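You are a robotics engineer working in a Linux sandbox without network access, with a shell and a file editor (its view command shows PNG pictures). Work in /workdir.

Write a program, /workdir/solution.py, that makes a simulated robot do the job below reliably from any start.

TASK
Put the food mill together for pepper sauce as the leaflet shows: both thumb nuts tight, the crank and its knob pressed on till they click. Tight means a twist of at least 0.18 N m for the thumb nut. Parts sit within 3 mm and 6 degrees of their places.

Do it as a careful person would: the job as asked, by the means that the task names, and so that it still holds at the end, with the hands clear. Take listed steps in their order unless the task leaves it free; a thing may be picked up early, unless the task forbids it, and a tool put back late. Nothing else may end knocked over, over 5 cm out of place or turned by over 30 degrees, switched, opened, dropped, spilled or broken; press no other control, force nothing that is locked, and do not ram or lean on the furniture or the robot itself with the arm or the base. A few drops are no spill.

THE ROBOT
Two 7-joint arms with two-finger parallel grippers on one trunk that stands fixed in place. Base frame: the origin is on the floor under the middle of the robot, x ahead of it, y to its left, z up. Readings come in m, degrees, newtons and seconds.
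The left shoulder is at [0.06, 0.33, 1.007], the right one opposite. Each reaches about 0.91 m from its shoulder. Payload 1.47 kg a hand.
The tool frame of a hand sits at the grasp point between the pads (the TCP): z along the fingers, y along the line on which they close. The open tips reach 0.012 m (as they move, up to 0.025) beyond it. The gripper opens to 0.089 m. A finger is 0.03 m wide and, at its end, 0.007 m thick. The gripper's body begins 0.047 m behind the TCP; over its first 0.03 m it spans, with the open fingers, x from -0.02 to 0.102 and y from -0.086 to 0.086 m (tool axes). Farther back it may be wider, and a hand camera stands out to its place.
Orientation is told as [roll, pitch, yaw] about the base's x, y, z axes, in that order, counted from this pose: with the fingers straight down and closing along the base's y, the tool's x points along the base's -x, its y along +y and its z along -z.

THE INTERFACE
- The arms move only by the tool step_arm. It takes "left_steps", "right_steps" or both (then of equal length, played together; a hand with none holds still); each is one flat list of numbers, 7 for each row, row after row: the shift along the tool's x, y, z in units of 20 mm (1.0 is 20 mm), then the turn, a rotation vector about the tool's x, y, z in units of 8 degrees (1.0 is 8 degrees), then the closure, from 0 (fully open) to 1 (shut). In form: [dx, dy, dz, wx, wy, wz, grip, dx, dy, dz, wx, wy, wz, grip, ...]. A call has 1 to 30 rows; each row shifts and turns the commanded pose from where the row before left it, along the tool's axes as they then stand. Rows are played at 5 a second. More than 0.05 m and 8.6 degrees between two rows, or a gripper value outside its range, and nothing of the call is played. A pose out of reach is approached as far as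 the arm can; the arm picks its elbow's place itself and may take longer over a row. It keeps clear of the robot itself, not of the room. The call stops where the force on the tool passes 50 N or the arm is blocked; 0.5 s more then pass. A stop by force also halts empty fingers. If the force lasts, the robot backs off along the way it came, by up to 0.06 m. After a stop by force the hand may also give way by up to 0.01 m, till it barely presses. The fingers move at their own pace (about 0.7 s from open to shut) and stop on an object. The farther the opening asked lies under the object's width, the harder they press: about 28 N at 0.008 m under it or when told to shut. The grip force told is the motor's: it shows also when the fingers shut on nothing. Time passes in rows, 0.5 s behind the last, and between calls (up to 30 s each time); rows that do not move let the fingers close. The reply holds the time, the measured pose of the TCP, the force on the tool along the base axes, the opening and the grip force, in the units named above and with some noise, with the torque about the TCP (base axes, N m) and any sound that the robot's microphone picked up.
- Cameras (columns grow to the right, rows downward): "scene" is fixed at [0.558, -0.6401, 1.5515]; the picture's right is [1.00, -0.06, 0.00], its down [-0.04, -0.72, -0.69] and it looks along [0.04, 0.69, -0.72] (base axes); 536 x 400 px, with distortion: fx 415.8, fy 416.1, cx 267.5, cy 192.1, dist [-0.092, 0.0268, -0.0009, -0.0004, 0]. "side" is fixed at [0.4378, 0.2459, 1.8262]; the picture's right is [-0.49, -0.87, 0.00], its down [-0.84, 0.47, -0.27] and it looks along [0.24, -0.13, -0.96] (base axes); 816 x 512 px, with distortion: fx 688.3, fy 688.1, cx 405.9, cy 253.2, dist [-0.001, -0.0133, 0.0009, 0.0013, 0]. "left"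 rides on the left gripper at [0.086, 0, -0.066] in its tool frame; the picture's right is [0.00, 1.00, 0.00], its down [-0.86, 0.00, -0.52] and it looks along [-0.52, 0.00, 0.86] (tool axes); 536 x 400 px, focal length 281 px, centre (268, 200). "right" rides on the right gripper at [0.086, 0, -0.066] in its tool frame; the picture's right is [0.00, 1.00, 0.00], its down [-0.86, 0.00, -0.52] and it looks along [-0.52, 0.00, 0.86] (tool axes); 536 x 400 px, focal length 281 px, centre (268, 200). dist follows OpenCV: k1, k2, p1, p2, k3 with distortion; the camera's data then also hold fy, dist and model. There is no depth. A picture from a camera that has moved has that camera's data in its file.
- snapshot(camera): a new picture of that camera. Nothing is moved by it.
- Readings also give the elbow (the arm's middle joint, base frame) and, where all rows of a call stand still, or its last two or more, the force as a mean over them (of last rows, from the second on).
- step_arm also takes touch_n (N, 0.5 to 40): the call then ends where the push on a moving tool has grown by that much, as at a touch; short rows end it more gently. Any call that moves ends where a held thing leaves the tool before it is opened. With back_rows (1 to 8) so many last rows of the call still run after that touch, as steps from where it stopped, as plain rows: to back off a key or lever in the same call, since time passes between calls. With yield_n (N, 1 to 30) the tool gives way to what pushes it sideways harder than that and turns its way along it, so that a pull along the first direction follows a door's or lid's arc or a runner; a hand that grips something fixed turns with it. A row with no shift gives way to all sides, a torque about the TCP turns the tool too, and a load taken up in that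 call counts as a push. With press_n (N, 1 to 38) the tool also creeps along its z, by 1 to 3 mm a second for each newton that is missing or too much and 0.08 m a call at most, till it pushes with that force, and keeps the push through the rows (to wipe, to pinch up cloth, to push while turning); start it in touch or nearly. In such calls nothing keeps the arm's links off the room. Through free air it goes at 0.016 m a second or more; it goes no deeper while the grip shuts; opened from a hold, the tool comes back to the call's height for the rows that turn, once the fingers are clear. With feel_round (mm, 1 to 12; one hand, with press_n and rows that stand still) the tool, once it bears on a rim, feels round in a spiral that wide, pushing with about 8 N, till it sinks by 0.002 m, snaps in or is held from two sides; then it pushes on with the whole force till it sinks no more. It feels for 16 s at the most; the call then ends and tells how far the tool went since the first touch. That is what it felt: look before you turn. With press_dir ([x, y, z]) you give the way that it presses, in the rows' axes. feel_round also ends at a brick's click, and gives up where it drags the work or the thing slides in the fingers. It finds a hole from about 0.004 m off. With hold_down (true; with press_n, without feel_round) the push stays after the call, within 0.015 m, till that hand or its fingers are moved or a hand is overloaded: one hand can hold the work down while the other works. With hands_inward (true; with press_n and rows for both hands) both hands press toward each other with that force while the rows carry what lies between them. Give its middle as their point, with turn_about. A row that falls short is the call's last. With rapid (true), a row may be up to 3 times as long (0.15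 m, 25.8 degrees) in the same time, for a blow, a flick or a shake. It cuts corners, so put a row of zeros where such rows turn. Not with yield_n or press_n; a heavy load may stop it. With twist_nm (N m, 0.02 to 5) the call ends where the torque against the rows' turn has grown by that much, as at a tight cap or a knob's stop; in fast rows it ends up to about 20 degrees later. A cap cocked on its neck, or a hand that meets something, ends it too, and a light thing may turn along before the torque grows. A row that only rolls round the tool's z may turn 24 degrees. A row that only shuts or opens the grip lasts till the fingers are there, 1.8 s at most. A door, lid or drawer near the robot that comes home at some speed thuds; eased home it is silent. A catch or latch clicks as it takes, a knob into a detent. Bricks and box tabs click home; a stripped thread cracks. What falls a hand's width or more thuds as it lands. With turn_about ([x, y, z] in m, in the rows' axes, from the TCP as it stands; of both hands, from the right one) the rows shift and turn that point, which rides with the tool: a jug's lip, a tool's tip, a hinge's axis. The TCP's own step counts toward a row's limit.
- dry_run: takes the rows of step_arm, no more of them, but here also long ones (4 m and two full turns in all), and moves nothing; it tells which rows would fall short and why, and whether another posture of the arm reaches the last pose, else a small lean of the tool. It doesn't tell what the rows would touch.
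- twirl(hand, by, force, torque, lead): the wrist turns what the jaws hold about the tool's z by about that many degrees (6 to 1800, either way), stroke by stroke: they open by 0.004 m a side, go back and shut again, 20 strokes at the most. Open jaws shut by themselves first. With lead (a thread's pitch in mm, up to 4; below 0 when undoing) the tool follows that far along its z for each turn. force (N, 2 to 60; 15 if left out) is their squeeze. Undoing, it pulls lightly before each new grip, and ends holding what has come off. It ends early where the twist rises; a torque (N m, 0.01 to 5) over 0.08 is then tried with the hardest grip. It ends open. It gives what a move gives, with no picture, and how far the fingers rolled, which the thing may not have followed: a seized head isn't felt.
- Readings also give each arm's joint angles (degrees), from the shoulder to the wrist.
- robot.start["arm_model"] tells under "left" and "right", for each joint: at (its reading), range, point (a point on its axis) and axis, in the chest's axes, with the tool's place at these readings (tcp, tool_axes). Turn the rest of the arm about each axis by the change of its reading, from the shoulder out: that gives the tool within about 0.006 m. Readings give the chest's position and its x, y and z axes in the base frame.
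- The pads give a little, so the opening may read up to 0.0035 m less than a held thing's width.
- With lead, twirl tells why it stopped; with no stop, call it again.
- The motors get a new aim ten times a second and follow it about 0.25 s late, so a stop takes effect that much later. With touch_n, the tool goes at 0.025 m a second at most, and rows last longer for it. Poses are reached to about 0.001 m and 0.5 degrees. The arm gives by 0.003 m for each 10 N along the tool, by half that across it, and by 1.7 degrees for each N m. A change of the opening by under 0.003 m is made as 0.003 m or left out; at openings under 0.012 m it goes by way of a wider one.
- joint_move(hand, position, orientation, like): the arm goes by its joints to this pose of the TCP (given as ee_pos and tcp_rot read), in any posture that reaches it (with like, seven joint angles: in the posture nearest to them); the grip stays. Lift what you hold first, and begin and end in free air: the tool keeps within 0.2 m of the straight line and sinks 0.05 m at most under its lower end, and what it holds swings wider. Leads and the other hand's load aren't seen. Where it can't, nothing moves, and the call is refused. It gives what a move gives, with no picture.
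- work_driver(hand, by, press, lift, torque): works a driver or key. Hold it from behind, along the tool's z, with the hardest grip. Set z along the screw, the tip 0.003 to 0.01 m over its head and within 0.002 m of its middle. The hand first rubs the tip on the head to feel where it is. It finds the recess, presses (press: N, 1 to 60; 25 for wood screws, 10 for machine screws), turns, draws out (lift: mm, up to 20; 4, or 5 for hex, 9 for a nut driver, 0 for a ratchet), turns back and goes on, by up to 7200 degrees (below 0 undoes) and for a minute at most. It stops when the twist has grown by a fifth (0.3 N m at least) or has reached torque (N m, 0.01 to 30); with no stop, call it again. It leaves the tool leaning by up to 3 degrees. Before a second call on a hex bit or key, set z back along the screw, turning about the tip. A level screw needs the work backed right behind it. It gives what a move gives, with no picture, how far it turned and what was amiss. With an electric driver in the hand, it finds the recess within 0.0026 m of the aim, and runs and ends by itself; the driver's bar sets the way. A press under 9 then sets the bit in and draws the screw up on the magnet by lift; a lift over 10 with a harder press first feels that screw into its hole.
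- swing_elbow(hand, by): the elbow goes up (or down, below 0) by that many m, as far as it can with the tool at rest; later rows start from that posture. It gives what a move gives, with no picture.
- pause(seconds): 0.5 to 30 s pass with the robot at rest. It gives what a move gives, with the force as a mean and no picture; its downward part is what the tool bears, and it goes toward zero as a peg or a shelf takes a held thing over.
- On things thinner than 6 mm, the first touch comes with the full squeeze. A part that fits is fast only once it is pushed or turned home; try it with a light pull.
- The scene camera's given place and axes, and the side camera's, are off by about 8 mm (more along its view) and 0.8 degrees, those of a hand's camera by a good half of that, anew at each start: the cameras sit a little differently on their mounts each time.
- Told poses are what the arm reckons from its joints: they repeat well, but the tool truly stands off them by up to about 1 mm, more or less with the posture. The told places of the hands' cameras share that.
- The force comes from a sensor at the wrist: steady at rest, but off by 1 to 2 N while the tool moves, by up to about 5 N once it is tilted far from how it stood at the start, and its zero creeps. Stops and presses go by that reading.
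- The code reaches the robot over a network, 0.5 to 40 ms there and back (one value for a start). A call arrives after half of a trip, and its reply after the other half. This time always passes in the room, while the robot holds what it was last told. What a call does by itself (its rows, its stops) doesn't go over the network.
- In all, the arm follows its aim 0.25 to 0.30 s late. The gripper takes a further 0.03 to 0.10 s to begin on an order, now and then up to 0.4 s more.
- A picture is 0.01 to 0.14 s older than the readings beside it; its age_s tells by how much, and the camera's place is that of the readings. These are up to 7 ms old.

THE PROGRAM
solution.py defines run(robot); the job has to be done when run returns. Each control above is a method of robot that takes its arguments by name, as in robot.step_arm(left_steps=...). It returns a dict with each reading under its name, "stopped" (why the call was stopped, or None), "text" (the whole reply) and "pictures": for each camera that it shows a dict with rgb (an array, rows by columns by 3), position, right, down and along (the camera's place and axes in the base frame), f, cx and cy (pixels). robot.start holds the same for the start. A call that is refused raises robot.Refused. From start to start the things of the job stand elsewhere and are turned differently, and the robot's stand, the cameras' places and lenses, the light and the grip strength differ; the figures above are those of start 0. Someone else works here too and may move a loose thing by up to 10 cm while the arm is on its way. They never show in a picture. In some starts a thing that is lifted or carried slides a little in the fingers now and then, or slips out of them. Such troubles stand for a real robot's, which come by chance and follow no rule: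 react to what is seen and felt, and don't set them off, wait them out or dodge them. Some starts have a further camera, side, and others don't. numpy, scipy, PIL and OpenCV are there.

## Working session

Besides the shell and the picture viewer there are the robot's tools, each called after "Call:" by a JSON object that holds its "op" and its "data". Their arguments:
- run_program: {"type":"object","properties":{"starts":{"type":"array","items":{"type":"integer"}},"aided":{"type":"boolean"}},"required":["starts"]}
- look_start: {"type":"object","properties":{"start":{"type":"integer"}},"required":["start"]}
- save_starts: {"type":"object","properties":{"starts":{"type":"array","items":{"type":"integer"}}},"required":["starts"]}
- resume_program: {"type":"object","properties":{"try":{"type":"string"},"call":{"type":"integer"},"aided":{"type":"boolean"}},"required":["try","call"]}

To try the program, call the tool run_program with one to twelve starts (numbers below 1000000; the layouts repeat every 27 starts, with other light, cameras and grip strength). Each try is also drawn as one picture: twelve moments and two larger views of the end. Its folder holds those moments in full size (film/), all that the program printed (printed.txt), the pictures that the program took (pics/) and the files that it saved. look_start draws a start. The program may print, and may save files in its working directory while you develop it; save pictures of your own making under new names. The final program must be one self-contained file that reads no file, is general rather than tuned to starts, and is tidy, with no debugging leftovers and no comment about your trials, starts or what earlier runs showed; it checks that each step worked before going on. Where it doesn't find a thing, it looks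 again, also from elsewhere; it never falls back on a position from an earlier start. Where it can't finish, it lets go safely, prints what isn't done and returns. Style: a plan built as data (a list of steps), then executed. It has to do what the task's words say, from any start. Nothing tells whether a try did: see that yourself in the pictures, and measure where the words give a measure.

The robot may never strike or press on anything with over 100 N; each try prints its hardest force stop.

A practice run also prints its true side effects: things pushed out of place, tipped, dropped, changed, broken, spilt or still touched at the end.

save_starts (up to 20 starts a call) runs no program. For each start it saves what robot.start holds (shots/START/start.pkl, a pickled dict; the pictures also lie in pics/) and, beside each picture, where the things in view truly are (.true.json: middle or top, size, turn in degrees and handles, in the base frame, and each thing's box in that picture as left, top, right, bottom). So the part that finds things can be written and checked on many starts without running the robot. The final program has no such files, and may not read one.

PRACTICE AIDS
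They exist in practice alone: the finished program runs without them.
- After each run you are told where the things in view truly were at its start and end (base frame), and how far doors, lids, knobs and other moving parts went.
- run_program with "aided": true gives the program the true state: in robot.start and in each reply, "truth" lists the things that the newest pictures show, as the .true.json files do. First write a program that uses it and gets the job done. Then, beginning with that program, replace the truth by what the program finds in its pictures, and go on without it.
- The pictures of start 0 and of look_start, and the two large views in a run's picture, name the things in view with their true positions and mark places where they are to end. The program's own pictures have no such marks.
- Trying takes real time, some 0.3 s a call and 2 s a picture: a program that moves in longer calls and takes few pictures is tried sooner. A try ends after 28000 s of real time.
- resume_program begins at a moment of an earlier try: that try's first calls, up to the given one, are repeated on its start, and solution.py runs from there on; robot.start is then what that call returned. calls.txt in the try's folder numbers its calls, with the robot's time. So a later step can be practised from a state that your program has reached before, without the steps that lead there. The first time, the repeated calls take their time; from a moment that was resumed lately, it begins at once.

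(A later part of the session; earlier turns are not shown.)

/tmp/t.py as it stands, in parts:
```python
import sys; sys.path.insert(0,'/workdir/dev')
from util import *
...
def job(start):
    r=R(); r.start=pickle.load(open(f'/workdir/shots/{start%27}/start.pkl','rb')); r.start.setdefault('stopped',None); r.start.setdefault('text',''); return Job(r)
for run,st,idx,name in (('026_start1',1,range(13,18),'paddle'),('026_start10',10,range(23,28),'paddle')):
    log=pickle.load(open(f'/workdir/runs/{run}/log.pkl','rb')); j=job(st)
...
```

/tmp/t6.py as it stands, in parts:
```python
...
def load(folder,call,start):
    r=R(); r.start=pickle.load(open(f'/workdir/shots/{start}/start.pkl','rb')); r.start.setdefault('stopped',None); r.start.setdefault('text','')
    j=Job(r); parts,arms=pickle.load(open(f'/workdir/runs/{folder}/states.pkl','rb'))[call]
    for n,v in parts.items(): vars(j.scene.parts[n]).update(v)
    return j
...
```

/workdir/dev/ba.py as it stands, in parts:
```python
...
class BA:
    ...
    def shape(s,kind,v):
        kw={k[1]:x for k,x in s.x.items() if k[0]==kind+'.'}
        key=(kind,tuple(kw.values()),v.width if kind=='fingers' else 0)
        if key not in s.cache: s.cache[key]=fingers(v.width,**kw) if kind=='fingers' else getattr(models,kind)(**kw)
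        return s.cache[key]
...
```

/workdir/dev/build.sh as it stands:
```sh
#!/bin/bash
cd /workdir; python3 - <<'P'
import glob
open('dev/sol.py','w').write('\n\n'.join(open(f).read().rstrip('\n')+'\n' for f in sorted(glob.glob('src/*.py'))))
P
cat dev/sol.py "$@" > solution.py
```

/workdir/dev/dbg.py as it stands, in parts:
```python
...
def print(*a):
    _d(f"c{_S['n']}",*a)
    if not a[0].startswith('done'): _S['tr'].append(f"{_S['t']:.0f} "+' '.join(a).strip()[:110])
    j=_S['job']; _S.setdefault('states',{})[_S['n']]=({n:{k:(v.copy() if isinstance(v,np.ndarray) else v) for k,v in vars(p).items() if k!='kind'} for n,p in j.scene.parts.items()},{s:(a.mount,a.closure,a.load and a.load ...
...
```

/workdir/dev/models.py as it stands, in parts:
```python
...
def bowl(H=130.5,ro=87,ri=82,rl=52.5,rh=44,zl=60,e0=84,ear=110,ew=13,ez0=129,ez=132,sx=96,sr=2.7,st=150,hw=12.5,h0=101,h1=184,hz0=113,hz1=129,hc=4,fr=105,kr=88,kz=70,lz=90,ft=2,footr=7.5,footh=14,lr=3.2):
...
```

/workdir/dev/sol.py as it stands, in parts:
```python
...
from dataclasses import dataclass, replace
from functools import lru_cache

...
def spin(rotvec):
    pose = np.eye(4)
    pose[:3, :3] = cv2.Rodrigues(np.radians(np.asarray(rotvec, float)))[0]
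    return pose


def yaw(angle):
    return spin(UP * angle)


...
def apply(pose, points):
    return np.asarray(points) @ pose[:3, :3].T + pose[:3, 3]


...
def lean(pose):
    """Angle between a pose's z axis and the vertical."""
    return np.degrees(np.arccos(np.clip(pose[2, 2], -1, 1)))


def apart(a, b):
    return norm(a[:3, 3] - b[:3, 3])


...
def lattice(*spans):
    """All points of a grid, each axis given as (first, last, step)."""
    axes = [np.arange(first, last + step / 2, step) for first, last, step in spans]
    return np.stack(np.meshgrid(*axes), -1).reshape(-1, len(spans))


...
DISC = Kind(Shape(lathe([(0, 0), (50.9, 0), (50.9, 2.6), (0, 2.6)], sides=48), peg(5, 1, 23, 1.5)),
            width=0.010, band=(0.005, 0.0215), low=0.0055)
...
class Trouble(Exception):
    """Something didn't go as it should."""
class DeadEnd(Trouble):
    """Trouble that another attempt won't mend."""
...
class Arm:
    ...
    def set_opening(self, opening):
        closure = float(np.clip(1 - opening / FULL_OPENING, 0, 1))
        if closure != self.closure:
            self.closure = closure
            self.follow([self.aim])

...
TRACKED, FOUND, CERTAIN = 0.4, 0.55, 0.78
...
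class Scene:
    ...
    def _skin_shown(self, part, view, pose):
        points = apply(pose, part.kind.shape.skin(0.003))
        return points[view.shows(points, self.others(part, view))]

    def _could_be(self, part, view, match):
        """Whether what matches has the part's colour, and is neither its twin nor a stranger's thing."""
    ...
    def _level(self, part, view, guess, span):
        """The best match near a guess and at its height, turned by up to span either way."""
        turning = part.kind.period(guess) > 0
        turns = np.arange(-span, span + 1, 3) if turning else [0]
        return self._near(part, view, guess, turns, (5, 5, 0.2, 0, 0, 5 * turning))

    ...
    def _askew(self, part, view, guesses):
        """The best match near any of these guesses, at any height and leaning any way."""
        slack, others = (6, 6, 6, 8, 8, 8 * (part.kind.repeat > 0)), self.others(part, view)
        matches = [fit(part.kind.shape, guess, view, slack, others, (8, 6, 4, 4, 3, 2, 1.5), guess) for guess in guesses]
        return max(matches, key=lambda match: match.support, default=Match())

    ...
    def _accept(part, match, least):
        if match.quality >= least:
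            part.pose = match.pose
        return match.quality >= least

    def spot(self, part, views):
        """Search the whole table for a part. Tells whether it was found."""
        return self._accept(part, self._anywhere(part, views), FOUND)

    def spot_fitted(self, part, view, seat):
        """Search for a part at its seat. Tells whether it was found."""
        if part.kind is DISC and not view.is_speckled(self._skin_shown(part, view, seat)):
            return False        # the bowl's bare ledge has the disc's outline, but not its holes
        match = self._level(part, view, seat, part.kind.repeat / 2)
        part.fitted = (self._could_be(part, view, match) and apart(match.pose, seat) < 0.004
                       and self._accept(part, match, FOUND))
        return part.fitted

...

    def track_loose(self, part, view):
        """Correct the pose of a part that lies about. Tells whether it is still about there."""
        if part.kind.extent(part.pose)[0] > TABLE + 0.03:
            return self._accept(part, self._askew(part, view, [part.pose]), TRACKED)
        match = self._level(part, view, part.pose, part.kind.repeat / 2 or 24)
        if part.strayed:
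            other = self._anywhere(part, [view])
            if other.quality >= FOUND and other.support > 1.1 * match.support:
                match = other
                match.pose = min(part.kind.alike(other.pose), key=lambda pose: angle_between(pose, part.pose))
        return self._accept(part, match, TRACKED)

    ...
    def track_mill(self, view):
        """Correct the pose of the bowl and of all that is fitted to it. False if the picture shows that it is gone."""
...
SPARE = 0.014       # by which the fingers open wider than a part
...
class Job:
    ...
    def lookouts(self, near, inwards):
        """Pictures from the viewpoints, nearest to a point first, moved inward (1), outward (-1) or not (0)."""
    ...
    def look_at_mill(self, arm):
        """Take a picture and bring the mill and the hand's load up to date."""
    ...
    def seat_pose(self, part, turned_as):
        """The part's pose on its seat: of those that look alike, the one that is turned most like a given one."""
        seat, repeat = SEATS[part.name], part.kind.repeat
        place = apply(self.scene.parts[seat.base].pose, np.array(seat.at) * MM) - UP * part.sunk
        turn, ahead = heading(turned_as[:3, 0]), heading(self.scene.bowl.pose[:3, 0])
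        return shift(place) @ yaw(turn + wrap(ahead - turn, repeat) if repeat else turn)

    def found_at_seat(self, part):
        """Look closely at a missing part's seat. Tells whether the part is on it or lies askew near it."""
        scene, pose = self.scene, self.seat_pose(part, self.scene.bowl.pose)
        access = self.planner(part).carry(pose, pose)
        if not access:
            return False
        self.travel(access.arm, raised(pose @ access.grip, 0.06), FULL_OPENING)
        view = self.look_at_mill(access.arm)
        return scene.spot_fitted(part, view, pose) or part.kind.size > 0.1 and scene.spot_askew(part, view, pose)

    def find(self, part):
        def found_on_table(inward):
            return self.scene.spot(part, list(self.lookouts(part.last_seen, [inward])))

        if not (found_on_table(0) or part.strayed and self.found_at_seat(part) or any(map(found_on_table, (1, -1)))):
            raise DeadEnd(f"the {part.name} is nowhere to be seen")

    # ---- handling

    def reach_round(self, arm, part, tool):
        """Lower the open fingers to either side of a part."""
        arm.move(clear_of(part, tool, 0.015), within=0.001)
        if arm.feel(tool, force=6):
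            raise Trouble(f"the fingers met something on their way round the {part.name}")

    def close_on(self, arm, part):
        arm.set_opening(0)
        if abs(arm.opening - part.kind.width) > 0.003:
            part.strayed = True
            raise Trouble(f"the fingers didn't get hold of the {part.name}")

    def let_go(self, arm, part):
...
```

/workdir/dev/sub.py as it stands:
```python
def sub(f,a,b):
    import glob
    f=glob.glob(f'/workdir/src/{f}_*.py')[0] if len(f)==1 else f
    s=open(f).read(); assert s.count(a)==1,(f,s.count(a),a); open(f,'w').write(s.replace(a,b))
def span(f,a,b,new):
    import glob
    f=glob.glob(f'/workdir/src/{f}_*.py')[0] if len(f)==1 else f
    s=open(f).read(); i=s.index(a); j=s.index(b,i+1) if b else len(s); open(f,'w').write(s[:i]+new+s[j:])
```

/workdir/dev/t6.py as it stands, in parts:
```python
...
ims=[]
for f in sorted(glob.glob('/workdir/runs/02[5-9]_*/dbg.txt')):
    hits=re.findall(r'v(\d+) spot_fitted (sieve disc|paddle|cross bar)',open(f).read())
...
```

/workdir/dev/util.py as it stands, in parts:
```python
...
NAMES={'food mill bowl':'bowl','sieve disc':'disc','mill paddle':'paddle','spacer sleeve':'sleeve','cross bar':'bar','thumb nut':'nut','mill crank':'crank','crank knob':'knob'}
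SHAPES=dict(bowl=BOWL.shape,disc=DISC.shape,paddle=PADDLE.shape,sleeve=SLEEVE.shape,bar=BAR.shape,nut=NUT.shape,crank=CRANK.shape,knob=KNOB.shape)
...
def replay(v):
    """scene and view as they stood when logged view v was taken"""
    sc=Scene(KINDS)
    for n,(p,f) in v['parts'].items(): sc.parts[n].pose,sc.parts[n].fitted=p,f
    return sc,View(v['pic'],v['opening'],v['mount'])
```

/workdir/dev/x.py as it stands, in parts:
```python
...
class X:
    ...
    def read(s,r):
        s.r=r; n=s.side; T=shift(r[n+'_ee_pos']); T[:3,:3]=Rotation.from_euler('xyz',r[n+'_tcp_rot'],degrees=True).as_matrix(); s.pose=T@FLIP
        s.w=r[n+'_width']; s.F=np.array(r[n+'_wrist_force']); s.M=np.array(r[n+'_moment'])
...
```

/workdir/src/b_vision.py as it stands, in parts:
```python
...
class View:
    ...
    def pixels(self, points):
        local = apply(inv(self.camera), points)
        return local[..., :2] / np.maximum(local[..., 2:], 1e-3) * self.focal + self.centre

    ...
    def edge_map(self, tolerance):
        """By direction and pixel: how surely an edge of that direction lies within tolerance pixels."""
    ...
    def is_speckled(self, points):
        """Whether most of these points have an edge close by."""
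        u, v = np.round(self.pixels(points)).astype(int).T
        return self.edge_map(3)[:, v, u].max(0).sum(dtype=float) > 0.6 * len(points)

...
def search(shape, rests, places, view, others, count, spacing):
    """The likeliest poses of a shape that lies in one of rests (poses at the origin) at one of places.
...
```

Call:
{"op": "run_program", "data": {"starts": [2,6,10,3,7,12], "aided": true}}

```text
start 2: the program ran to its end; ended at 330 s after 179 calls; force stops 0; side effects: none; picture: runs/027_start2/film.png
truly, at the start (base frame, m): food mill bowl middle [0.709, 0.099, 0.815], turned -91.0 degrees; sieve disc middle [0.598, 0.289, 0.751], turned 169.0 degrees; mill paddle middle [0.772, 0.312, 0.799], turned -66.0 degrees; spacer sleeve middle [0.696, 0.413, 0.751], turned -170.0 degrees; cross bar middle [0.667, -0.058, 0.748], turned 2.0 degrees; thumb nut middle [0.547, -0.125, 0.748], turned 158.0 degrees; thumb nut middle [0.633, -0.171, 0.748], turned -164.0 degrees; mill crank middle [0.728, -0.225, 0.751], turned -124.0 degrees; crank knob middle [0.711, -0.131, 0.759], turned 159.0 degrees; jar lid middle [0.598, 0.659, 0.757], turned -180.0 degrees; rubber bung middle [0.618, 0.549, 0.753], turned -180.0 degrees
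truly, at the end (base frame, m): food mill bowl middle [0.709, 0.098, 0.815], turned -91.0 degrees; sieve disc middle [0.661, 0.099, 0.811], turned 160.0 degrees; mill paddle middle [0.66, 0.099, 0.861], turned -91.0 degrees; spacer sleeve middle [0.66, 0.099, 0.858], turned -171.0 degrees; cross bar middle [0.66, 0.099, 0.879], turned 89.0 degrees; thumb nut middle [0.547, -0.125, 0.748], turned 158.0 degrees; thumb nut middle [0.633, -0.171, 0.748], turned -164.0 degrees; mill crank middle [0.728, -0.225, 0.751], turned -124.0 degrees; crank knob middle [0.711, -0.131, 0.759], turned 159.0 degrees; rubber bung middle [0.618, 0.549, 0.753], turned -180.0 degrees; gift box left front ear middle [0.571, -0.55, 0.741], turned to -0.0 degrees (shut 90.0, open 0.0); gift box left inner wall middle [0.649, -0.479, 0.741], turned to -0.0 degrees (shut 90.0, open 0.0); gift box left wall top middle [0.649, -0.51, 0.741], turned to -0.0 degrees (shut 90.0, open 0.0); gift box left outer wall middle [0.649, -0.541, 0.741], turned to -0.0 degrees (shut 90.0, open 0.0); jar lid middle [0.598, 0.659, 0.757], turned -180.0 degrees; airlock cap middle [0.713, 0.564, 0.748], turned 180.0 degrees
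truly, parts that move: gift box left front ear turns from 90 (shut) to 0 (open) degrees: -0 at the start, -0 to -0 on the way, -0 at the end; gift box left inner wall turns from 90 (shut) to 0 (open) degrees: -0 at the start, -0 to -0 on the way, -0 at the end; gift box left wall top turns from 90 (shut) to 0 (open) degrees: -0 at the start, -0 to -0 on the way, -0 at the end; gift box left outer wall turns from 90 (shut) to 0 (open) degrees: -0 at the start, -0 to -0 on the way, -0 at the end; gift box front wall turns from 90 (shut) to 0 (open) degrees: 0 at the start, 0 to 0 on the way, 0 at the end; gift box left back ear turns from 90 (shut) to 0 (open) degrees: 0 at the start, 0 to 0 on the way, 0 at the end
70 trouble: the sieve disc slipped out of the fingers
114 trouble: the paddle slipped out of the fingers
223 trouble: the cross bar slipped out of the fingers
286 trouble: the cross bar slipped out of the fingers
330 The food mill is put together. cpu 73s

start 6: the program ran to its end; ended at 431 s after 240 calls; force stops 0; side effects: none; picture: runs/027_start6/film.png
truly, at the start (base frame, m): food mill bowl middle [0.695, 0.098, 0.815], turned -97.0 degrees; sieve disc middle [0.595, 0.294, 0.751], turned -180.0 degrees; mill paddle middle [0.814, 0.318, 0.799], turned -114.0 degrees; spacer sleeve middle [0.574, 0.383, 0.751], turned 164.0 degrees; cross bar middle [0.673, -0.067, 0.748], turned 6.0 degrees; thumb nut middle [0.624, -0.184, 0.748], turned -158.0 degrees; thumb nut middle [0.578, -0.246, 0.748], turned 152.0 degrees; mill crank middle [0.75, -0.219, 0.751], turned -125.0 degrees; crank knob middle [0.718, -0.129, 0.759], turned 164.0 degrees
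truly, at the end (base frame, m): food mill bowl middle [0.696, 0.097, 0.815], turned -97.0 degrees; sieve disc middle [0.647, 0.102, 0.811], turned 149.0 degrees; mill paddle middle [0.647, 0.103, 0.861], turned -90.0 degrees; spacer sleeve middle [0.647, 0.103, 0.858], turned 165.0 degrees; cross bar middle [0.647, 0.104, 0.879], turned 84.0 degrees; thumb nut middle [0.624, -0.184, 0.748], turned -158.0 degrees; thumb nut middle [0.578, -0.246, 0.748], turned 152.0 degrees; mill crank middle [0.75, -0.219, 0.751], turned -125.0 degrees; crank knob middle [0.718, -0.129, 0.759], turned 164.0 degrees; gift box left front ear middle [0.571, -0.55, 0.741], turned to -0.0 degrees (shut 90.0, open 0.0); rubber bung middle [0.618, 0.549, 0.753], turned -180.0 degrees; gift box left inner wall middle [0.649, -0.479, 0.741], turned to -0.0 degrees (shut 90.0, open 0.0); gift box left wall top middle [0.649, -0.51, 0.741], turned to -0.0 degrees (shut 90.0, open 0.0); gift box left outer wall middle [0.649, -0.541, 0.741], turned to -0.0 degrees (shut 90.0, open 0.0); jar lid middle [0.598, 0.659, 0.757], turned -180.0 degrees; airlock cap middle [0.713, 0.564, 0.748], turned 180.0 degrees
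truly, parts that move: gift box left front ear turns from 90 (shut) to 0 (open) degrees: -0 at the start, -0 to -0 on the way, -0 at the end; gift box left inner wall turns from 90 (shut) to 0 (open) degrees: -0 at the start, -0 to -0 on the way, -0 at the end; gift box left wall top turns from 90 (shut) to 0 (open) degrees: -0 at the start, -0 to -0 on the way, -0 at the end; gift box left outer wall turns from 90 (shut) to 0 (open) degrees: -0 at the start, -0 to -0 on the way, -0 at the end; gift box front wall turns from 90 (shut) to 0 (open) degrees: 0 at the start, 0 to 0 on the way, 0 at the end; gift box left back ear turns from 90 (shut) to 0 (open) degrees: 0 at the start, 0 to 0 on the way, 0 at the end
63 trouble: the fingers didn't get hold of the sieve disc
70 trouble: the sieve disc needs another grip
87 trouble: the sieve disc slipped out of the fingers
139 trouble: the sieve disc slipped out of the fingers
192 trouble: the paddle slipped out of the fingers
276 trouble: the cross bar slipped out of the fingers
301 trouble: no hand gets at the cross bar where it lies
357 trouble: the cross bar slipped out of the fingers
431 The food mill is put together. cpu 87s

start 10: the program ran to its end; ended at 418 s after 217 calls; force stops 0; side effects: none; picture: runs/027_start10/film.png
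truly, at the start (base frame, m): food mill bowl middle [0.716, 0.09, 0.815], turned -86.0 degrees; sieve disc middle [0.616, 0.288, 0.751], turned 175.0 degrees; mill paddle middle [0.79, 0.314, 0.799], turned -68.0 degrees; spacer sleeve middle [0.694, 0.41, 0.751], turned 149.0 degrees; cross bar middle [0.652, -0.065, 0.748], turned 2.0 degrees; thumb nut middle [0.556, -0.142, 0.748], turned -159.0 degrees; thumb nut middle [0.559, -0.244, 0.748], turned -158.0 degrees; mill crank middle [0.631, -0.166, 0.751], turned -115.0 degrees; crank knob middle [0.718, -0.166, 0.759], turned -145.0 degrees
truly, at the end (base frame, m): food mill bowl middle [0.716, 0.09, 0.815], turned -86.0 degrees; sieve disc middle [0.666, 0.087, 0.811], turned 172.0 degrees; mill paddle middle [0.666, 0.088, 0.861], turned -87.0 degrees; spacer sleeve middle [0.666, 0.088, 0.858], turned 148.0 degrees; cross bar middle [0.667, 0.088, 0.898], turned -86.0 degrees; thumb nut middle [0.556, -0.142, 0.748], turned -159.0 degrees; thumb nut middle [0.559, -0.244, 0.748], turned -158.0 degrees; mill crank middle [0.631, -0.166, 0.751], turned -115.0 degrees; crank knob middle [0.718, -0.166, 0.759], turned -145.0 degrees; gift box left front ear middle [0.57, -0.551, 0.741], turned to -0.0 degrees (shut 90.0, open 0.0); rubber bung middle [0.618, 0.549, 0.753], turned 180.0 degrees; gift box left inner wall middle [0.649, -0.479, 0.741], turned to -0.0 degrees (shut 90.0, open 0.0); gift box left wall top middle [0.649, -0.51, 0.741], turned to -0.0 degrees (shut 90.0, open 0.0); gift box left outer wall middle [0.649, -0.541, 0.741], turned to -0.0 degrees (shut 90.0, open 0.0); jar lid middle [0.598, 0.659, 0.757], turned 180.0 degrees; airlock cap middle [0.713, 0.564, 0.748], turned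 180.0 degrees
truly, parts that move: gift box left front ear turns from 90 (shut) to 0 (open) degrees: -0 at the start, -0 to -0 on the way, -0 at the end; gift box left inner wall turns from 90 (shut) to 0 (open) degrees: -0 at the start, -0 to -0 on the way, -0 at the end; gift box left wall top turns from 90 (shut) to 0 (open) degrees: -0 at the start, -0 to -0 on the way, -0 at the end; gift box left outer wall turns from 90 (shut) to 0 (open) degrees: -0 at the start, -0 to -0 on the way, -0 at the end; gift box front wall turns from 90 (shut) to 0 (open) degrees: 0 at the start, 0 to 0 on the way, 0 at the end; gift box left back ear turns from 90 (shut) to 0 (open) degrees: 0 at the start, 0 to 0 on the way, 0 at the end; gift box left lid wing turns from 90 (shut) to 0 (open) degrees: 0 at the start, 0 to 0 on the way, 0 at the end
70 trouble: the sieve disc slipped out of the fingers
117 trouble: the paddle slipped out of the fingers
196 trouble: the cross bar slipped out of the fingers
249 trouble: no hand gets at the cross bar where it lies
314 trouble: no hand gets at the cross bar where it lies
407 trouble: the cross bar is nowhere to be seen
418 not done: put the cross bar on cpu 111s

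start 3: the program ran to its end; ended at 141 s after 74 calls; force stops 0; side effects: none; picture: runs/027_start3/film.png
truly, at the start (base frame, m): food mill bowl middle [0.742, 0.098, 0.815], turned -88.0 degrees; sieve disc middle [0.57, 0.299, 0.751], turned -178.0 degrees; mill paddle middle [0.763, 0.324, 0.799], turned -61.0 degrees; spacer sleeve middle [0.666, 0.33, 0.751], turned 173.0 degrees; cross bar middle [0.64, -0.064, 0.748], turned 6.0 degrees; thumb nut middle [0.558, -0.146, 0.748], turned -162.0 degrees; thumb nut middle [0.662, -0.221, 0.748], turned 178.0 degrees; mill crank middle [0.61, -0.176, 0.751], turned -90.0 degrees; crank knob middle [0.707, -0.168, 0.759], turned -171.0 degrees
truly, at the end (base frame, m): food mill bowl middle [0.742, 0.098, 0.815], turned -88.0 degrees; sieve disc middle [0.698, 0.09, 0.824], turned -140.0 degrees; mill paddle middle [0.763, 0.324, 0.799], turned -61.0 degrees; spacer sleeve middle [0.666, 0.33, 0.751], turned 173.0 degrees; cross bar middle [0.64, -0.064, 0.748], turned 6.0 degrees; thumb nut middle [0.558, -0.146, 0.748], turned -162.0 degrees; thumb nut middle [0.662, -0.221, 0.748], turned 178.0 degrees; mill crank middle [0.61, -0.176, 0.751], turned -90.0 degrees; crank knob middle [0.707, -0.168, 0.759], turned -171.0 degrees; rubber bung middle [0.618, 0.549, 0.753], turned 180.0 degrees; gift box left front ear middle [0.57, -0.551, 0.741], turned to -0.0 degrees (shut 90.0, open 0.0); gift box left inner wall middle [0.649, -0.479, 0.741], turned to -0.0 degrees (shut 90.0, open 0.0); gift box left wall top middle [0.649, -0.51, 0.741], turned to -0.0 degrees (shut 90.0, open 0.0); gift box left outer wall middle [0.649, -0.541, 0.741], turned to -0.0 degrees (shut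 90.0, open 0.0); jar lid middle [0.598, 0.659, 0.757], turned 180.0 degrees; airlock cap middle [0.713, 0.564, 0.748], turned 180.0 degrees
truly, parts that move: gift box left front ear turns from 90 (shut) to 0 (open) degrees: -0 at the start, -0 to -0 on the way, -0 at the end; gift box left inner wall turns from 90 (shut) to 0 (open) degrees: -0 at the start, -0 to -0 on the way, -0 at the end; gift box left wall top turns from 90 (shut) to 0 (open) degrees: -0 at the start, -0 to -0 on the way, -0 at the end; gift box left outer wall turns from 90 (shut) to 0 (open) degrees: -0 at the start, -0 to -0 on the way, -0 at the end; gift box front wall turns from 90 (shut) to 0 (open) degrees: 0 at the start, 0 to 0 on the way, 0 at the end; gift box left back ear turns from 90 (shut) to 0 (open) degrees: 0 at the start, 0 to 0 on the way, 0 at the end; gift box left lid wing turns from 90 (shut) to 0 (open) degrees: 0 at the start, 0 to 0 on the way, 0 at the end
71 trouble: the sieve disc slipped out of the fingers
136 trouble: the sieve disc is nowhere to be seen
141 not done: put the sieve disc into the bowl; put the paddle on the disc's pin; put the sleeve on the shaft; put cpu 36s

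start 7: the program ran to its end; ended at 145 s after 81 calls; force stops 0; side effects: none; picture: runs/027_start7/film.png
truly, at the start (base frame, m): food mill bowl middle [0.766, 0.111, 0.815], turned -88.0 degrees; sieve disc middle [0.572, 0.298, 0.751], turned 172.0 degrees; mill paddle middle [0.753, 0.319, 0.799], turned -117.0 degrees; spacer sleeve middle [0.638, 0.411, 0.751], turned 154.0 degrees; cross bar middle [0.676, -0.077, 0.748], turned 6.0 degrees; thumb nut middle [0.562, -0.007, 0.748], turned 170.0 degrees; thumb nut middle [0.678, -0.242, 0.748], turned -174.0 degrees; mill crank middle [0.641, -0.162, 0.751], turned -112.0 degrees; crank knob middle [0.746, -0.14, 0.759], turned -165.0 degrees
truly, at the end (base frame, m): food mill bowl middle [0.766, 0.11, 0.815], turned -88.0 degrees; sieve disc middle [0.727, 0.099, 0.799], turned -96.0 degrees; mill paddle middle [0.753, 0.319, 0.799], turned -117.0 degrees; spacer sleeve middle [0.638, 0.411, 0.751], turned 154.0 degrees; cross bar middle [0.676, -0.077, 0.748], turned 6.0 degrees; thumb nut middle [0.562, -0.007, 0.748], turned 170.0 degrees; thumb nut middle [0.678, -0.242, 0.748], turned -174.0 degrees; mill crank middle [0.641, -0.162, 0.751], turned -112.0 degrees; crank knob middle [0.746, -0.14, 0.759], turned -165.0 degrees; rubber bung middle [0.618, 0.549, 0.753], turned -180.0 degrees; gift box left front ear middle [0.571, -0.55, 0.741], turned to -0.0 degrees (shut 90.0, open 0.0); gift box left inner wall middle [0.649, -0.479, 0.741], turned to -0.0 degrees (shut 90.0, open 0.0); gift box left wall top middle [0.649, -0.51, 0.741], turned to -0.0 degrees (shut 90.0, open 0.0); gift box left outer wall middle [0.649, -0.541, 0.741], turned to -0.0 degrees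 (shut 90.0, open 0.0); jar lid middle [0.598, 0.659, 0.757], turned -180.0 degrees; airlock cap middle [0.713, 0.564, 0.748], turned 180.0 degrees
truly, parts that move: gift box left front ear turns from 90 (shut) to 0 (open) degrees: -0 at the start, -0 to -0 on the way, -0 at the end; gift box left inner wall turns from 90 (shut) to 0 (open) degrees: -0 at the start, -0 to -0 on the way, -0 at the end; gift box left wall top turns from 90 (shut) to 0 (open) degrees: -0 at the start, -0 to -0 on the way, -0 at the end; gift box left outer wall turns from 90 (shut) to 0 (open) degrees: -0 at the start, -0 to -0 on the way, -0 at the end; gift box front wall turns from 90 (shut) to 0 (open) degrees: 0 at the start, 0 to 0 on the way, 0 at the end; gift box left back ear turns from 90 (shut) to 0 (open) degrees: 0 at the start, 0 to 0 on the way, 0 at the end
72 trouble: the sieve disc slipped out of the fingers
110 trouble: the fingers didn't get hold of the sieve disc
110 trouble: the right arm was stopped: stopped in row 2 (left hand): the held thing left the tool; the commanded 
122 trouble: the fingers didn't get hold of the sieve disc
134 trouble: the fingers didn't get hold of the sieve disc
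137 trouble: the left arm was stopped: stopped in row 3 (left hand): the held thing left the tool; the commanded p
145 not done: put the sieve disc into the bowl; put the paddle on the disc's pin; put the sleeve on the shaft; put cpu 36s

start 12: the program ran to its end; ended at 398 s after 215 calls; force stops 0; side effects: none; picture: runs/027_start12/film.png
truly, at the start (base frame, m): food mill bowl middle [0.723, 0.091, 0.815], turned -93.0 degrees; sieve disc middle [0.64, 0.287, 0.751], turned -167.0 degrees; mill paddle middle [0.824, 0.288, 0.799], turned -100.0 degrees; spacer sleeve middle [0.535, 0.363, 0.751], turned 147.0 degrees; cross bar middle [0.698, -0.076, 0.748], turned -7.0 degrees; thumb nut middle [0.683, -0.203, 0.748], turned 152.0 degrees; thumb nut middle [0.576, -0.228, 0.748], turned 163.0 degrees; mill crank middle [0.764, -0.21, 0.751], turned -109.0 degrees; crank knob middle [0.676, -0.143, 0.759], turned -175.0 degrees; gift box left front ear middle [0.57, -0.551, 0.741], turned to -0.0 degrees (shut 90.0, open 0.0); gift box front wall middle [0.569, -0.661, 0.741], turned to 0.0 degrees (shut 90.0, open 0.0); gift box right front ear middle [0.57, -0.772, 0.741], turned to -0.0 degrees (shut 90.0, open 0.0)
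truly, at the end (base frame, m): food mill bowl middle [0.723, 0.091, 0.815], turned -93.0 degrees; sieve disc middle [0.675, 0.094, 0.811], turned -166.0 degrees; mill paddle middle [0.674, 0.094, 0.861], turned -92.0 degrees; spacer sleeve middle [0.675, 0.094, 0.858], turned 147.0 degrees; cross bar middle [0.674, 0.094, 0.879], turned 87.0 degrees; thumb nut middle [0.683, -0.203, 0.748], turned 152.0 degrees; thumb nut middle [0.576, -0.228, 0.748], turned 163.0 degrees; mill crank middle [0.764, -0.21, 0.751], turned -109.0 degrees; crank knob middle [0.676, -0.143, 0.759], turned -175.0 degrees; rubber bung middle [0.618, 0.549, 0.753], turned 180.0 degrees; gift box left front ear middle [0.57, -0.551, 0.741], turned to -0.0 degrees (shut 90.0, open 0.0); gift box left inner wall middle [0.649, -0.479, 0.741], turned to -0.0 degrees (shut 90.0, open 0.0); gift box left wall top middle [0.649, -0.51, 0.741], turned to -0.0 degrees (shut 90.0, open 0.0); gift box left outer wall middle [0.649, -0.541, 0.741], turned to -0.0 degrees (shut 90.0, open 0.0); jar lid middle [0.598, 0.659, 0.757], turned 180.0 degrees; airlock cap middle [0.713, 0.564, 0.748], turned 180.0 degrees
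truly, parts that move: gift box left front ear turns from 90 (shut) to 0 (open) degrees: -0 at the start, -0 to -0 on the way, -0 at the end; gift box front wall turns from 90 (shut) to 0 (open) degrees: 0 at the start, 0 to 0 on the way, 0 at the end; gift box right front ear turns from 90 (shut) to 0 (open) degrees: -0 at the start, -0 to -0 on the way, -0 at the end; gift box left inner wall turns from 90 (shut) to 0 (open) degrees: -0 at the start, -0 to -0 on the way, -0 at the end; gift box left wall top turns from 90 (shut) to 0 (open) degrees: -0 at the start, -0 to -0 on the way, -0 at the end; gift box left outer wall turns from 90 (shut) to 0 (open) degrees: -0 at the start, -0 to -0 on the way, -0 at the end; gift box left back ear turns from 90 (shut) to 0 (open) degrees: 0 at the start, 0 to 0 on the way, 0 at the end
65 trouble: the sieve disc slipped out of the fingers
99 trouble: the sieve disc slipped out of the fingers
164 trouble: the paddle slipped out of the fingers
249 trouble: the cross bar slipped out of the fingers
321 trouble: the cross bar slipped out of the fingers
398 The food mill is put together. cpu 79s
```

```bash
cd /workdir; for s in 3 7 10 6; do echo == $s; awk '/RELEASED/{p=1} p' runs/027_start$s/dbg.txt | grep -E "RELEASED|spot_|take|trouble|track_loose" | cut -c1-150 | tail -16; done
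```

```text
== 3
70 RELEASED sieve disc [673 130 905]
71 c25   trouble: the sieve disc slipped out of the fingers
98   v11 spot_fitted sieve disc q0.44/0.89 e[-5.0 4.7 -12.2] lean0.0/85 0.1s
98   v11 spot_askew bowl q-1.00/-1.00  1.0s
136 c70   trouble: the sieve disc is nowhere to be seen
141 c73 done: take the hands clear
== 7
71 RELEASED sieve disc [683 156 905]
72 c26   trouble: the sieve disc slipped out of the fingers
99   v11 spot_fitted bowl q-1.00/-1.00  0.0s
99   v11 spot_askew sieve disc q0.70/0.94 e[-5.0 3.6 15.6] lean16.1/164 0.9s
99 take sieve disc left tilt31>15 az-47>-31 from[724 100 804] to[718 108 799] lean16>0 cost0.5
104   v12 track_loose sieve disc q0.72/0.80 e[-4.2 4.1 15.7] lean16.5/164 0.0s
110 c53   trouble: the fingers didn't get hold of the sieve disc
110 c54   trouble: the right arm was stopped: stopped in row 2 (left hand): the held thing left the tool; the commanded pose is now the measured one
114 take sieve disc left tilt31>15 az-48>-31 from[725 101 804] to[718 108 799] lean16>0 cost0.5
118   v13 track_loose sieve disc q0.75/0.80 e[-4.3 4.2 15.7] lean16.3/164 0.0s
122 c64   trouble: the fingers didn't get hold of the sieve disc
126 take sieve disc left tilt31>15 az-47>-31 from[725 101 804] to[718 108 799] lean16>0 cost0.5
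130   v14 track_loose sieve disc q0.77/0.80 e[-4.1 4.0 15.7] lean16.5/164 0.0s
134 c74   trouble: the fingers didn't get hold of the sieve disc
137 c76   trouble: the left arm was stopped: stopped in row 3 (left hand): the held thing left the tool; the commanded pose is now the measured one
145 c80 done: take the hands clear
== 10
152 take sleeve left tilt15>15 az0>0 from[694 410 740] to[666 87 847] lean0>0 cost0.1
158   v19 track_loose sleeve q0.91/1.00 e[0.6 -0.4 -0.0] 0.1s
178 take cross bar left tilt15>15 az3>-85 from[650 -64 740] to[667 86 871] lean0>0 cost5.3
184   v24 track_loose cross bar q0.95/0.81 e[-0.0 -0.6 0.3] a0.5 0.3s
194 RELEASED cross bar [667 86 936]
196 c101   trouble: the cross bar slipped out of the fingers
229   v30 spot_fitted cross bar q0.32/0.91 e[0.8 -2.1 -18.6] a-0.1 0.2s
229   v30 spot_askew bowl q-1.00/-1.00  3.9s
249 c133   trouble: no hand gets at the cross bar where it lies
293   v41 spot_fitted cross bar q0.34/0.91 e[0.5 -1.5 -18.7] a-0.1 0.2s
293   v41 spot_askew bowl q-1.00/-1.00  3.7s
314 c166   trouble: no hand gets at the cross bar where it lies
359   v52 spot_fitted cross bar q0.34/0.91 e[0.6 -2.0 -18.7] a-0.1 0.2s
359   v52 spot_askew bowl q-1.00/-1.00  3.6s
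407 c213   trouble: the cross bar is nowhere to be seen
418 c216 done: take the hands clear
== 6
252 take cross bar right tilt15>15 az6>83 from[673 -68 740] to[647 104 871] lean0>0 cost6.1
264   v33 track_loose cross bar q0.94/0.76 e[0.2 -0.8 0.6] a-0.2 0.2s
275 RELEASED cross bar [658 77 935]
276 c150   trouble: the cross bar slipped out of the fingers
301 c168   trouble: no hand gets at the cross bar where it lies
341   v44 spot_fitted cross bar q0.19/0.82 e[-14.5 26.6 -11.5] a15.4 lean0.0/7 0.2s
341   v44 spot_askew cross bar q0.81/0.76 e[-0.3 -0.4 0.1] a-0.5 lean6.8/7 3.8s
341 take cross bar right tilt18>25 az67>83 from[660 74 883] to[646 103 871] lean7>0 cost3.3
350   v45 track_loose cross bar q0.90/1.00 e[-0.2 -0.5 -0.1] a-0.5 lean6.5/7 0.1s
356 RELEASED cross bar [660 74 939]
357 c197   trouble: the cross bar slipped out of the fingers
394   v51 spot_fitted cross bar q0.52/0.88 e[8.6 13.3 0.5] a0.1 0.3s
394   v51 spot_askew cross bar q0.79/0.81 e[-0.3 -1.2 -0.1] a0.2 4.1s
394 take cross bar right tilt20>20 az58>83 from[653 76 870] to[646 103 871] lean0>0 cost2.9
403   v52 track_loose cross bar q0.91/0.99 e[-0.2 -0.9 0.4] a0.1 0.1s
431 c239 done: take the hands clear
```

```bash
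cd /workdir && python3 - <<'E'
import sys; sys.path.insert(0,'/workdir/dev')
from sub import *
span('d','    def spot_fitted(self','    def track_loose(self','''    def spot_at_seat(self, part, view, seat):
        """Search for a part on its seat, and for a large one also askew near it. Tells whether it was found."""
        kind = part.kind
        if kind is DISC and not view.is_speckled(self._skin_shown(part, view, seat)):
            return False        # the bowl's bare ledge has the disc's outline, but not its holes
        match = self._level(part, view, seat, kind.repeat / 2)
        part.fitted = (self._could_be(part, view, match) and apart(match.pose, seat) < 0.004
                       and self._accept(part, match, FOUND))
        if part.fitted or kind.size < 0.1:
            return part.fitted
        leans = [spin(w) for w in lattice((-20, 20, 10), (-20, 20, 10), (0, 0, 1)) if norm(w) < 25]
        rests = [tipped @ yaw(turn) for tipped in leans for turn in np.arange(0, kind.repeat or 1, 1 / kind.size)]
        places = seat[:3, 3] + lattice((-0.05, 0.05, 0.003), (-0.05, 0.05, 0.003), (0.005, 0.015, 0.01))
        guesses = search(kind.shape, rests, places, view, [view.fingers], 20, kind.size / 30)
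        return self._accept(part, self._askew(part, view, guesses), FOUND)

''')
sub('f','''        scene, pose = self.scene, self.seat_pose(part, self.scene.bowl.pose)
''','''        pose = self.seat_pose(part, self.scene.bowl.pose)
''')
span('f','''        view = self.look_at_mill(access.arm)
        return scene.spot_fitted''','    # ---- handling','''        return self.scene.spot_at_seat(part, self.look_at_mill(access.arm), pose)

    def found_on_table(self, part, inward):
        return self.scene.spot(part, list(self.lookouts(part.last_seen, [inward])))

    def find(self, part):
        searches = [partial(self.found_on_table, inward=inward) for inward in (0, 1, -1)]
        if part.strayed:
            over_the_bowl = norm(self.scene.bowl.pose[:2, 3] - part.last_seen) < 0.08
            searches.insert(0 if over_the_bowl else 1, self.found_at_seat)
        if not any(found(part) for found in searches):
            raise DeadEnd(f"the {part.name} is nowhere to be seen")

''')
sub('a','from functools import lru_cache','from functools import lru_cache, partial')
sub('f','''            part.strayed = True
            raise Trouble(f"the fingers didn't''','''            part.strayed = True
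            arm.set_opening(part.kind.width + SPARE)
            raise Trouble(f"the fingers didn't''')
E
bash dev/build.sh dev/dbg.py; cat > /tmp/t2.py <<'E'
exec(open('/tmp/t.py').read().split('for run,st,idx')[0])
import re
for f in sorted(glob.glob('/workdir/runs/02[5-9]_*/dbg.txt')):
    hits=re.findall(r'v(\d+) spot_(?:fitted|askew|at_seat) (sieve disc|paddle|cross bar)',open(f).read())
    if not hits: continue
    log=pickle.load(open(f.replace('dbg.txt','log.pkl'),'rb'))
    for i,name in sorted(set(hits)):
        e=log[int(i)]; j=job(0); j.scene,v=replay(e); sc=j.scene; sc.track_mill(v); part=sc.parts[name]; seat=j.seat_pose(part,sc.bowl.pose)
        p=sc._skin_shown(part,v,seat); u,w=np.round(v.pixels(p)).astype(int).T; busy=v.edge_map(3)[:,w,u].max(0).mean(dtype=float)
        ok=sc.spot_at_seat(part,v,seat)
        tr=[t_ for t_ in e['truth'] if t_['name'] in NAMES and SHAPES[NAMES[t_['name']]] is part.kind.shape]
        c=part.kind.shape.corners; mid=(c.min(0)+c.max(0))/2*[0,0,1]
        print(f.split('/')[-2],i,name,f'busy {busy:.2f}',ok,part.fitted,ok and round(lean(part.pose)),tr and (tr[0]['tilt'],(tr[0]['centre']-apply(seat,mid))*1000,ok and (apply(part.pose,mid)-tr[0]['centre'])*1000))
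E
python3 /tmp/t2.py
```

```text
025_start10 11 sieve disc busy 0.91 True False 12 (12, array([0.2 , 6.77, 7.08]), array([ 0.33, -0.84, -0.92]))
026_start11 56 cross bar busy 0.50 True False 7 (7, array([ 19.67, -20.38,  10.75]), array([ 0.13, -0.64, -0.16]))
026_start2 29 paddle busy 0.77 True False 18 (18, array([-10.34,   2.14,   6.05]), array([ 0.78, -0.12, -0.52]))
026_start5 16 paddle busy 0.97 False False False (111, array([197.62, 316.99, -95.28]), np.False_)
027_start10 11 sieve disc busy 0.89 True True 0 (0, array([ 0.25,  0.39, -0.06]), array([ 0.62, -0.87,  0.21]))
027_start10 18 paddle busy 0.76 True True 0 (0, array([-1.62,  1.69,  0.13]), array([ 0.4 , -0.33, -0.13]))
027_start10 30 cross bar busy 0.26 True False 0 (0, array([ 0.15,  2.48, 18.67]), array([ 0.2 , -0.6 ,  0.17]))
027_start10 41 cross bar busy 0.26 True False 0 (0, array([ 0.4 ,  2.22, 18.66]), array([-0.02, -0.32,  0.21]))
027_start10 52 cross bar busy 0.28 True False 0 (0, array([ 0.36,  2.28, 19.09]), array([ 0.04, -0.4 , -0.29]))
027_start12 28 paddle busy 0.71 True True 0 (0, array([0.7 , 1.46, 0.34]), array([ 0.39, -0.75, -0.32]))
027_start12 40 cross bar busy 0.52 True False 7 (124, array([  1.59, -21.85,   2.93]), array([-11.96, -19.87,  -8.7 ]))
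027_start12 47 cross bar busy 0.55 True False 7 (0, array([ 20.76, -26.65,  -0.03]), array([-0.95, -1.41, -0.12]))
027_start2 11 sieve disc busy 0.88 True True 0 (0, array([ 0.83, -0.97,  0.02]), array([ 0.4 ,  0.36, -0.13]))
027_start2 18 paddle busy 0.79 True False 14 (14, array([ 1.6 ,  0.86, 13.32]), array([ 0.17,  0.23, -0.42]))
027_start2 35 cross bar busy 0.57 True False 7 (7, array([  3.04, -48.53,  -4.24]), array([ 0.18, -0.85,  1.17]))
027_start2 42 cross bar busy 0.52 True True 0 (0, array([ 1.05, -0.53, -0.06]), array([-0.75, -0.24,  0.04]))
027_start3 11 sieve disc busy 0.74 True False 3 (85, array([ 5.79, -5.49, 12.88]), array([-4.92,  4.36, -7.89]))
027_start6 13 sieve disc busy 0.90 True False 16 (15, array([5.32, 4.25, 6.94]), array([ 0.34,  0.34, -0.51]))
027_start6 20 sieve disc busy 0.89 True True 0 (0, array([ 0.35,  0.71, -0.23]), array([0.4 , 0.16, 0.1 ]))
027_start6 27 paddle busy 0.76 True True 0 (0, array([ 0.8 , -1.38,  0.01]), array([ 0.31, -0.11, -0.01]))
027_start6 44 cross bar busy 0.58 True False 7 (7, array([ 14.52, -27.72,  11.52]), array([-0.27, -0.28,  0.38]))
027_start6 51 cross bar busy 0.63 True False 0 (0, array([  6.51, -25.57,  -0.56]), array([-0.29, -1.05,  0.2 ]))
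027_start7 11 sieve disc busy 0.19 False False False (164, array([  9.38,  -8.68, -11.83]), False)
```

```bash
cd /workdir && bash dev/build.sh dev/dbg.py && python3 -c "import solution" && rm -rf /tmp/src_v4 && cp -r src /tmp/src_v4
```

```text
(no output)
```

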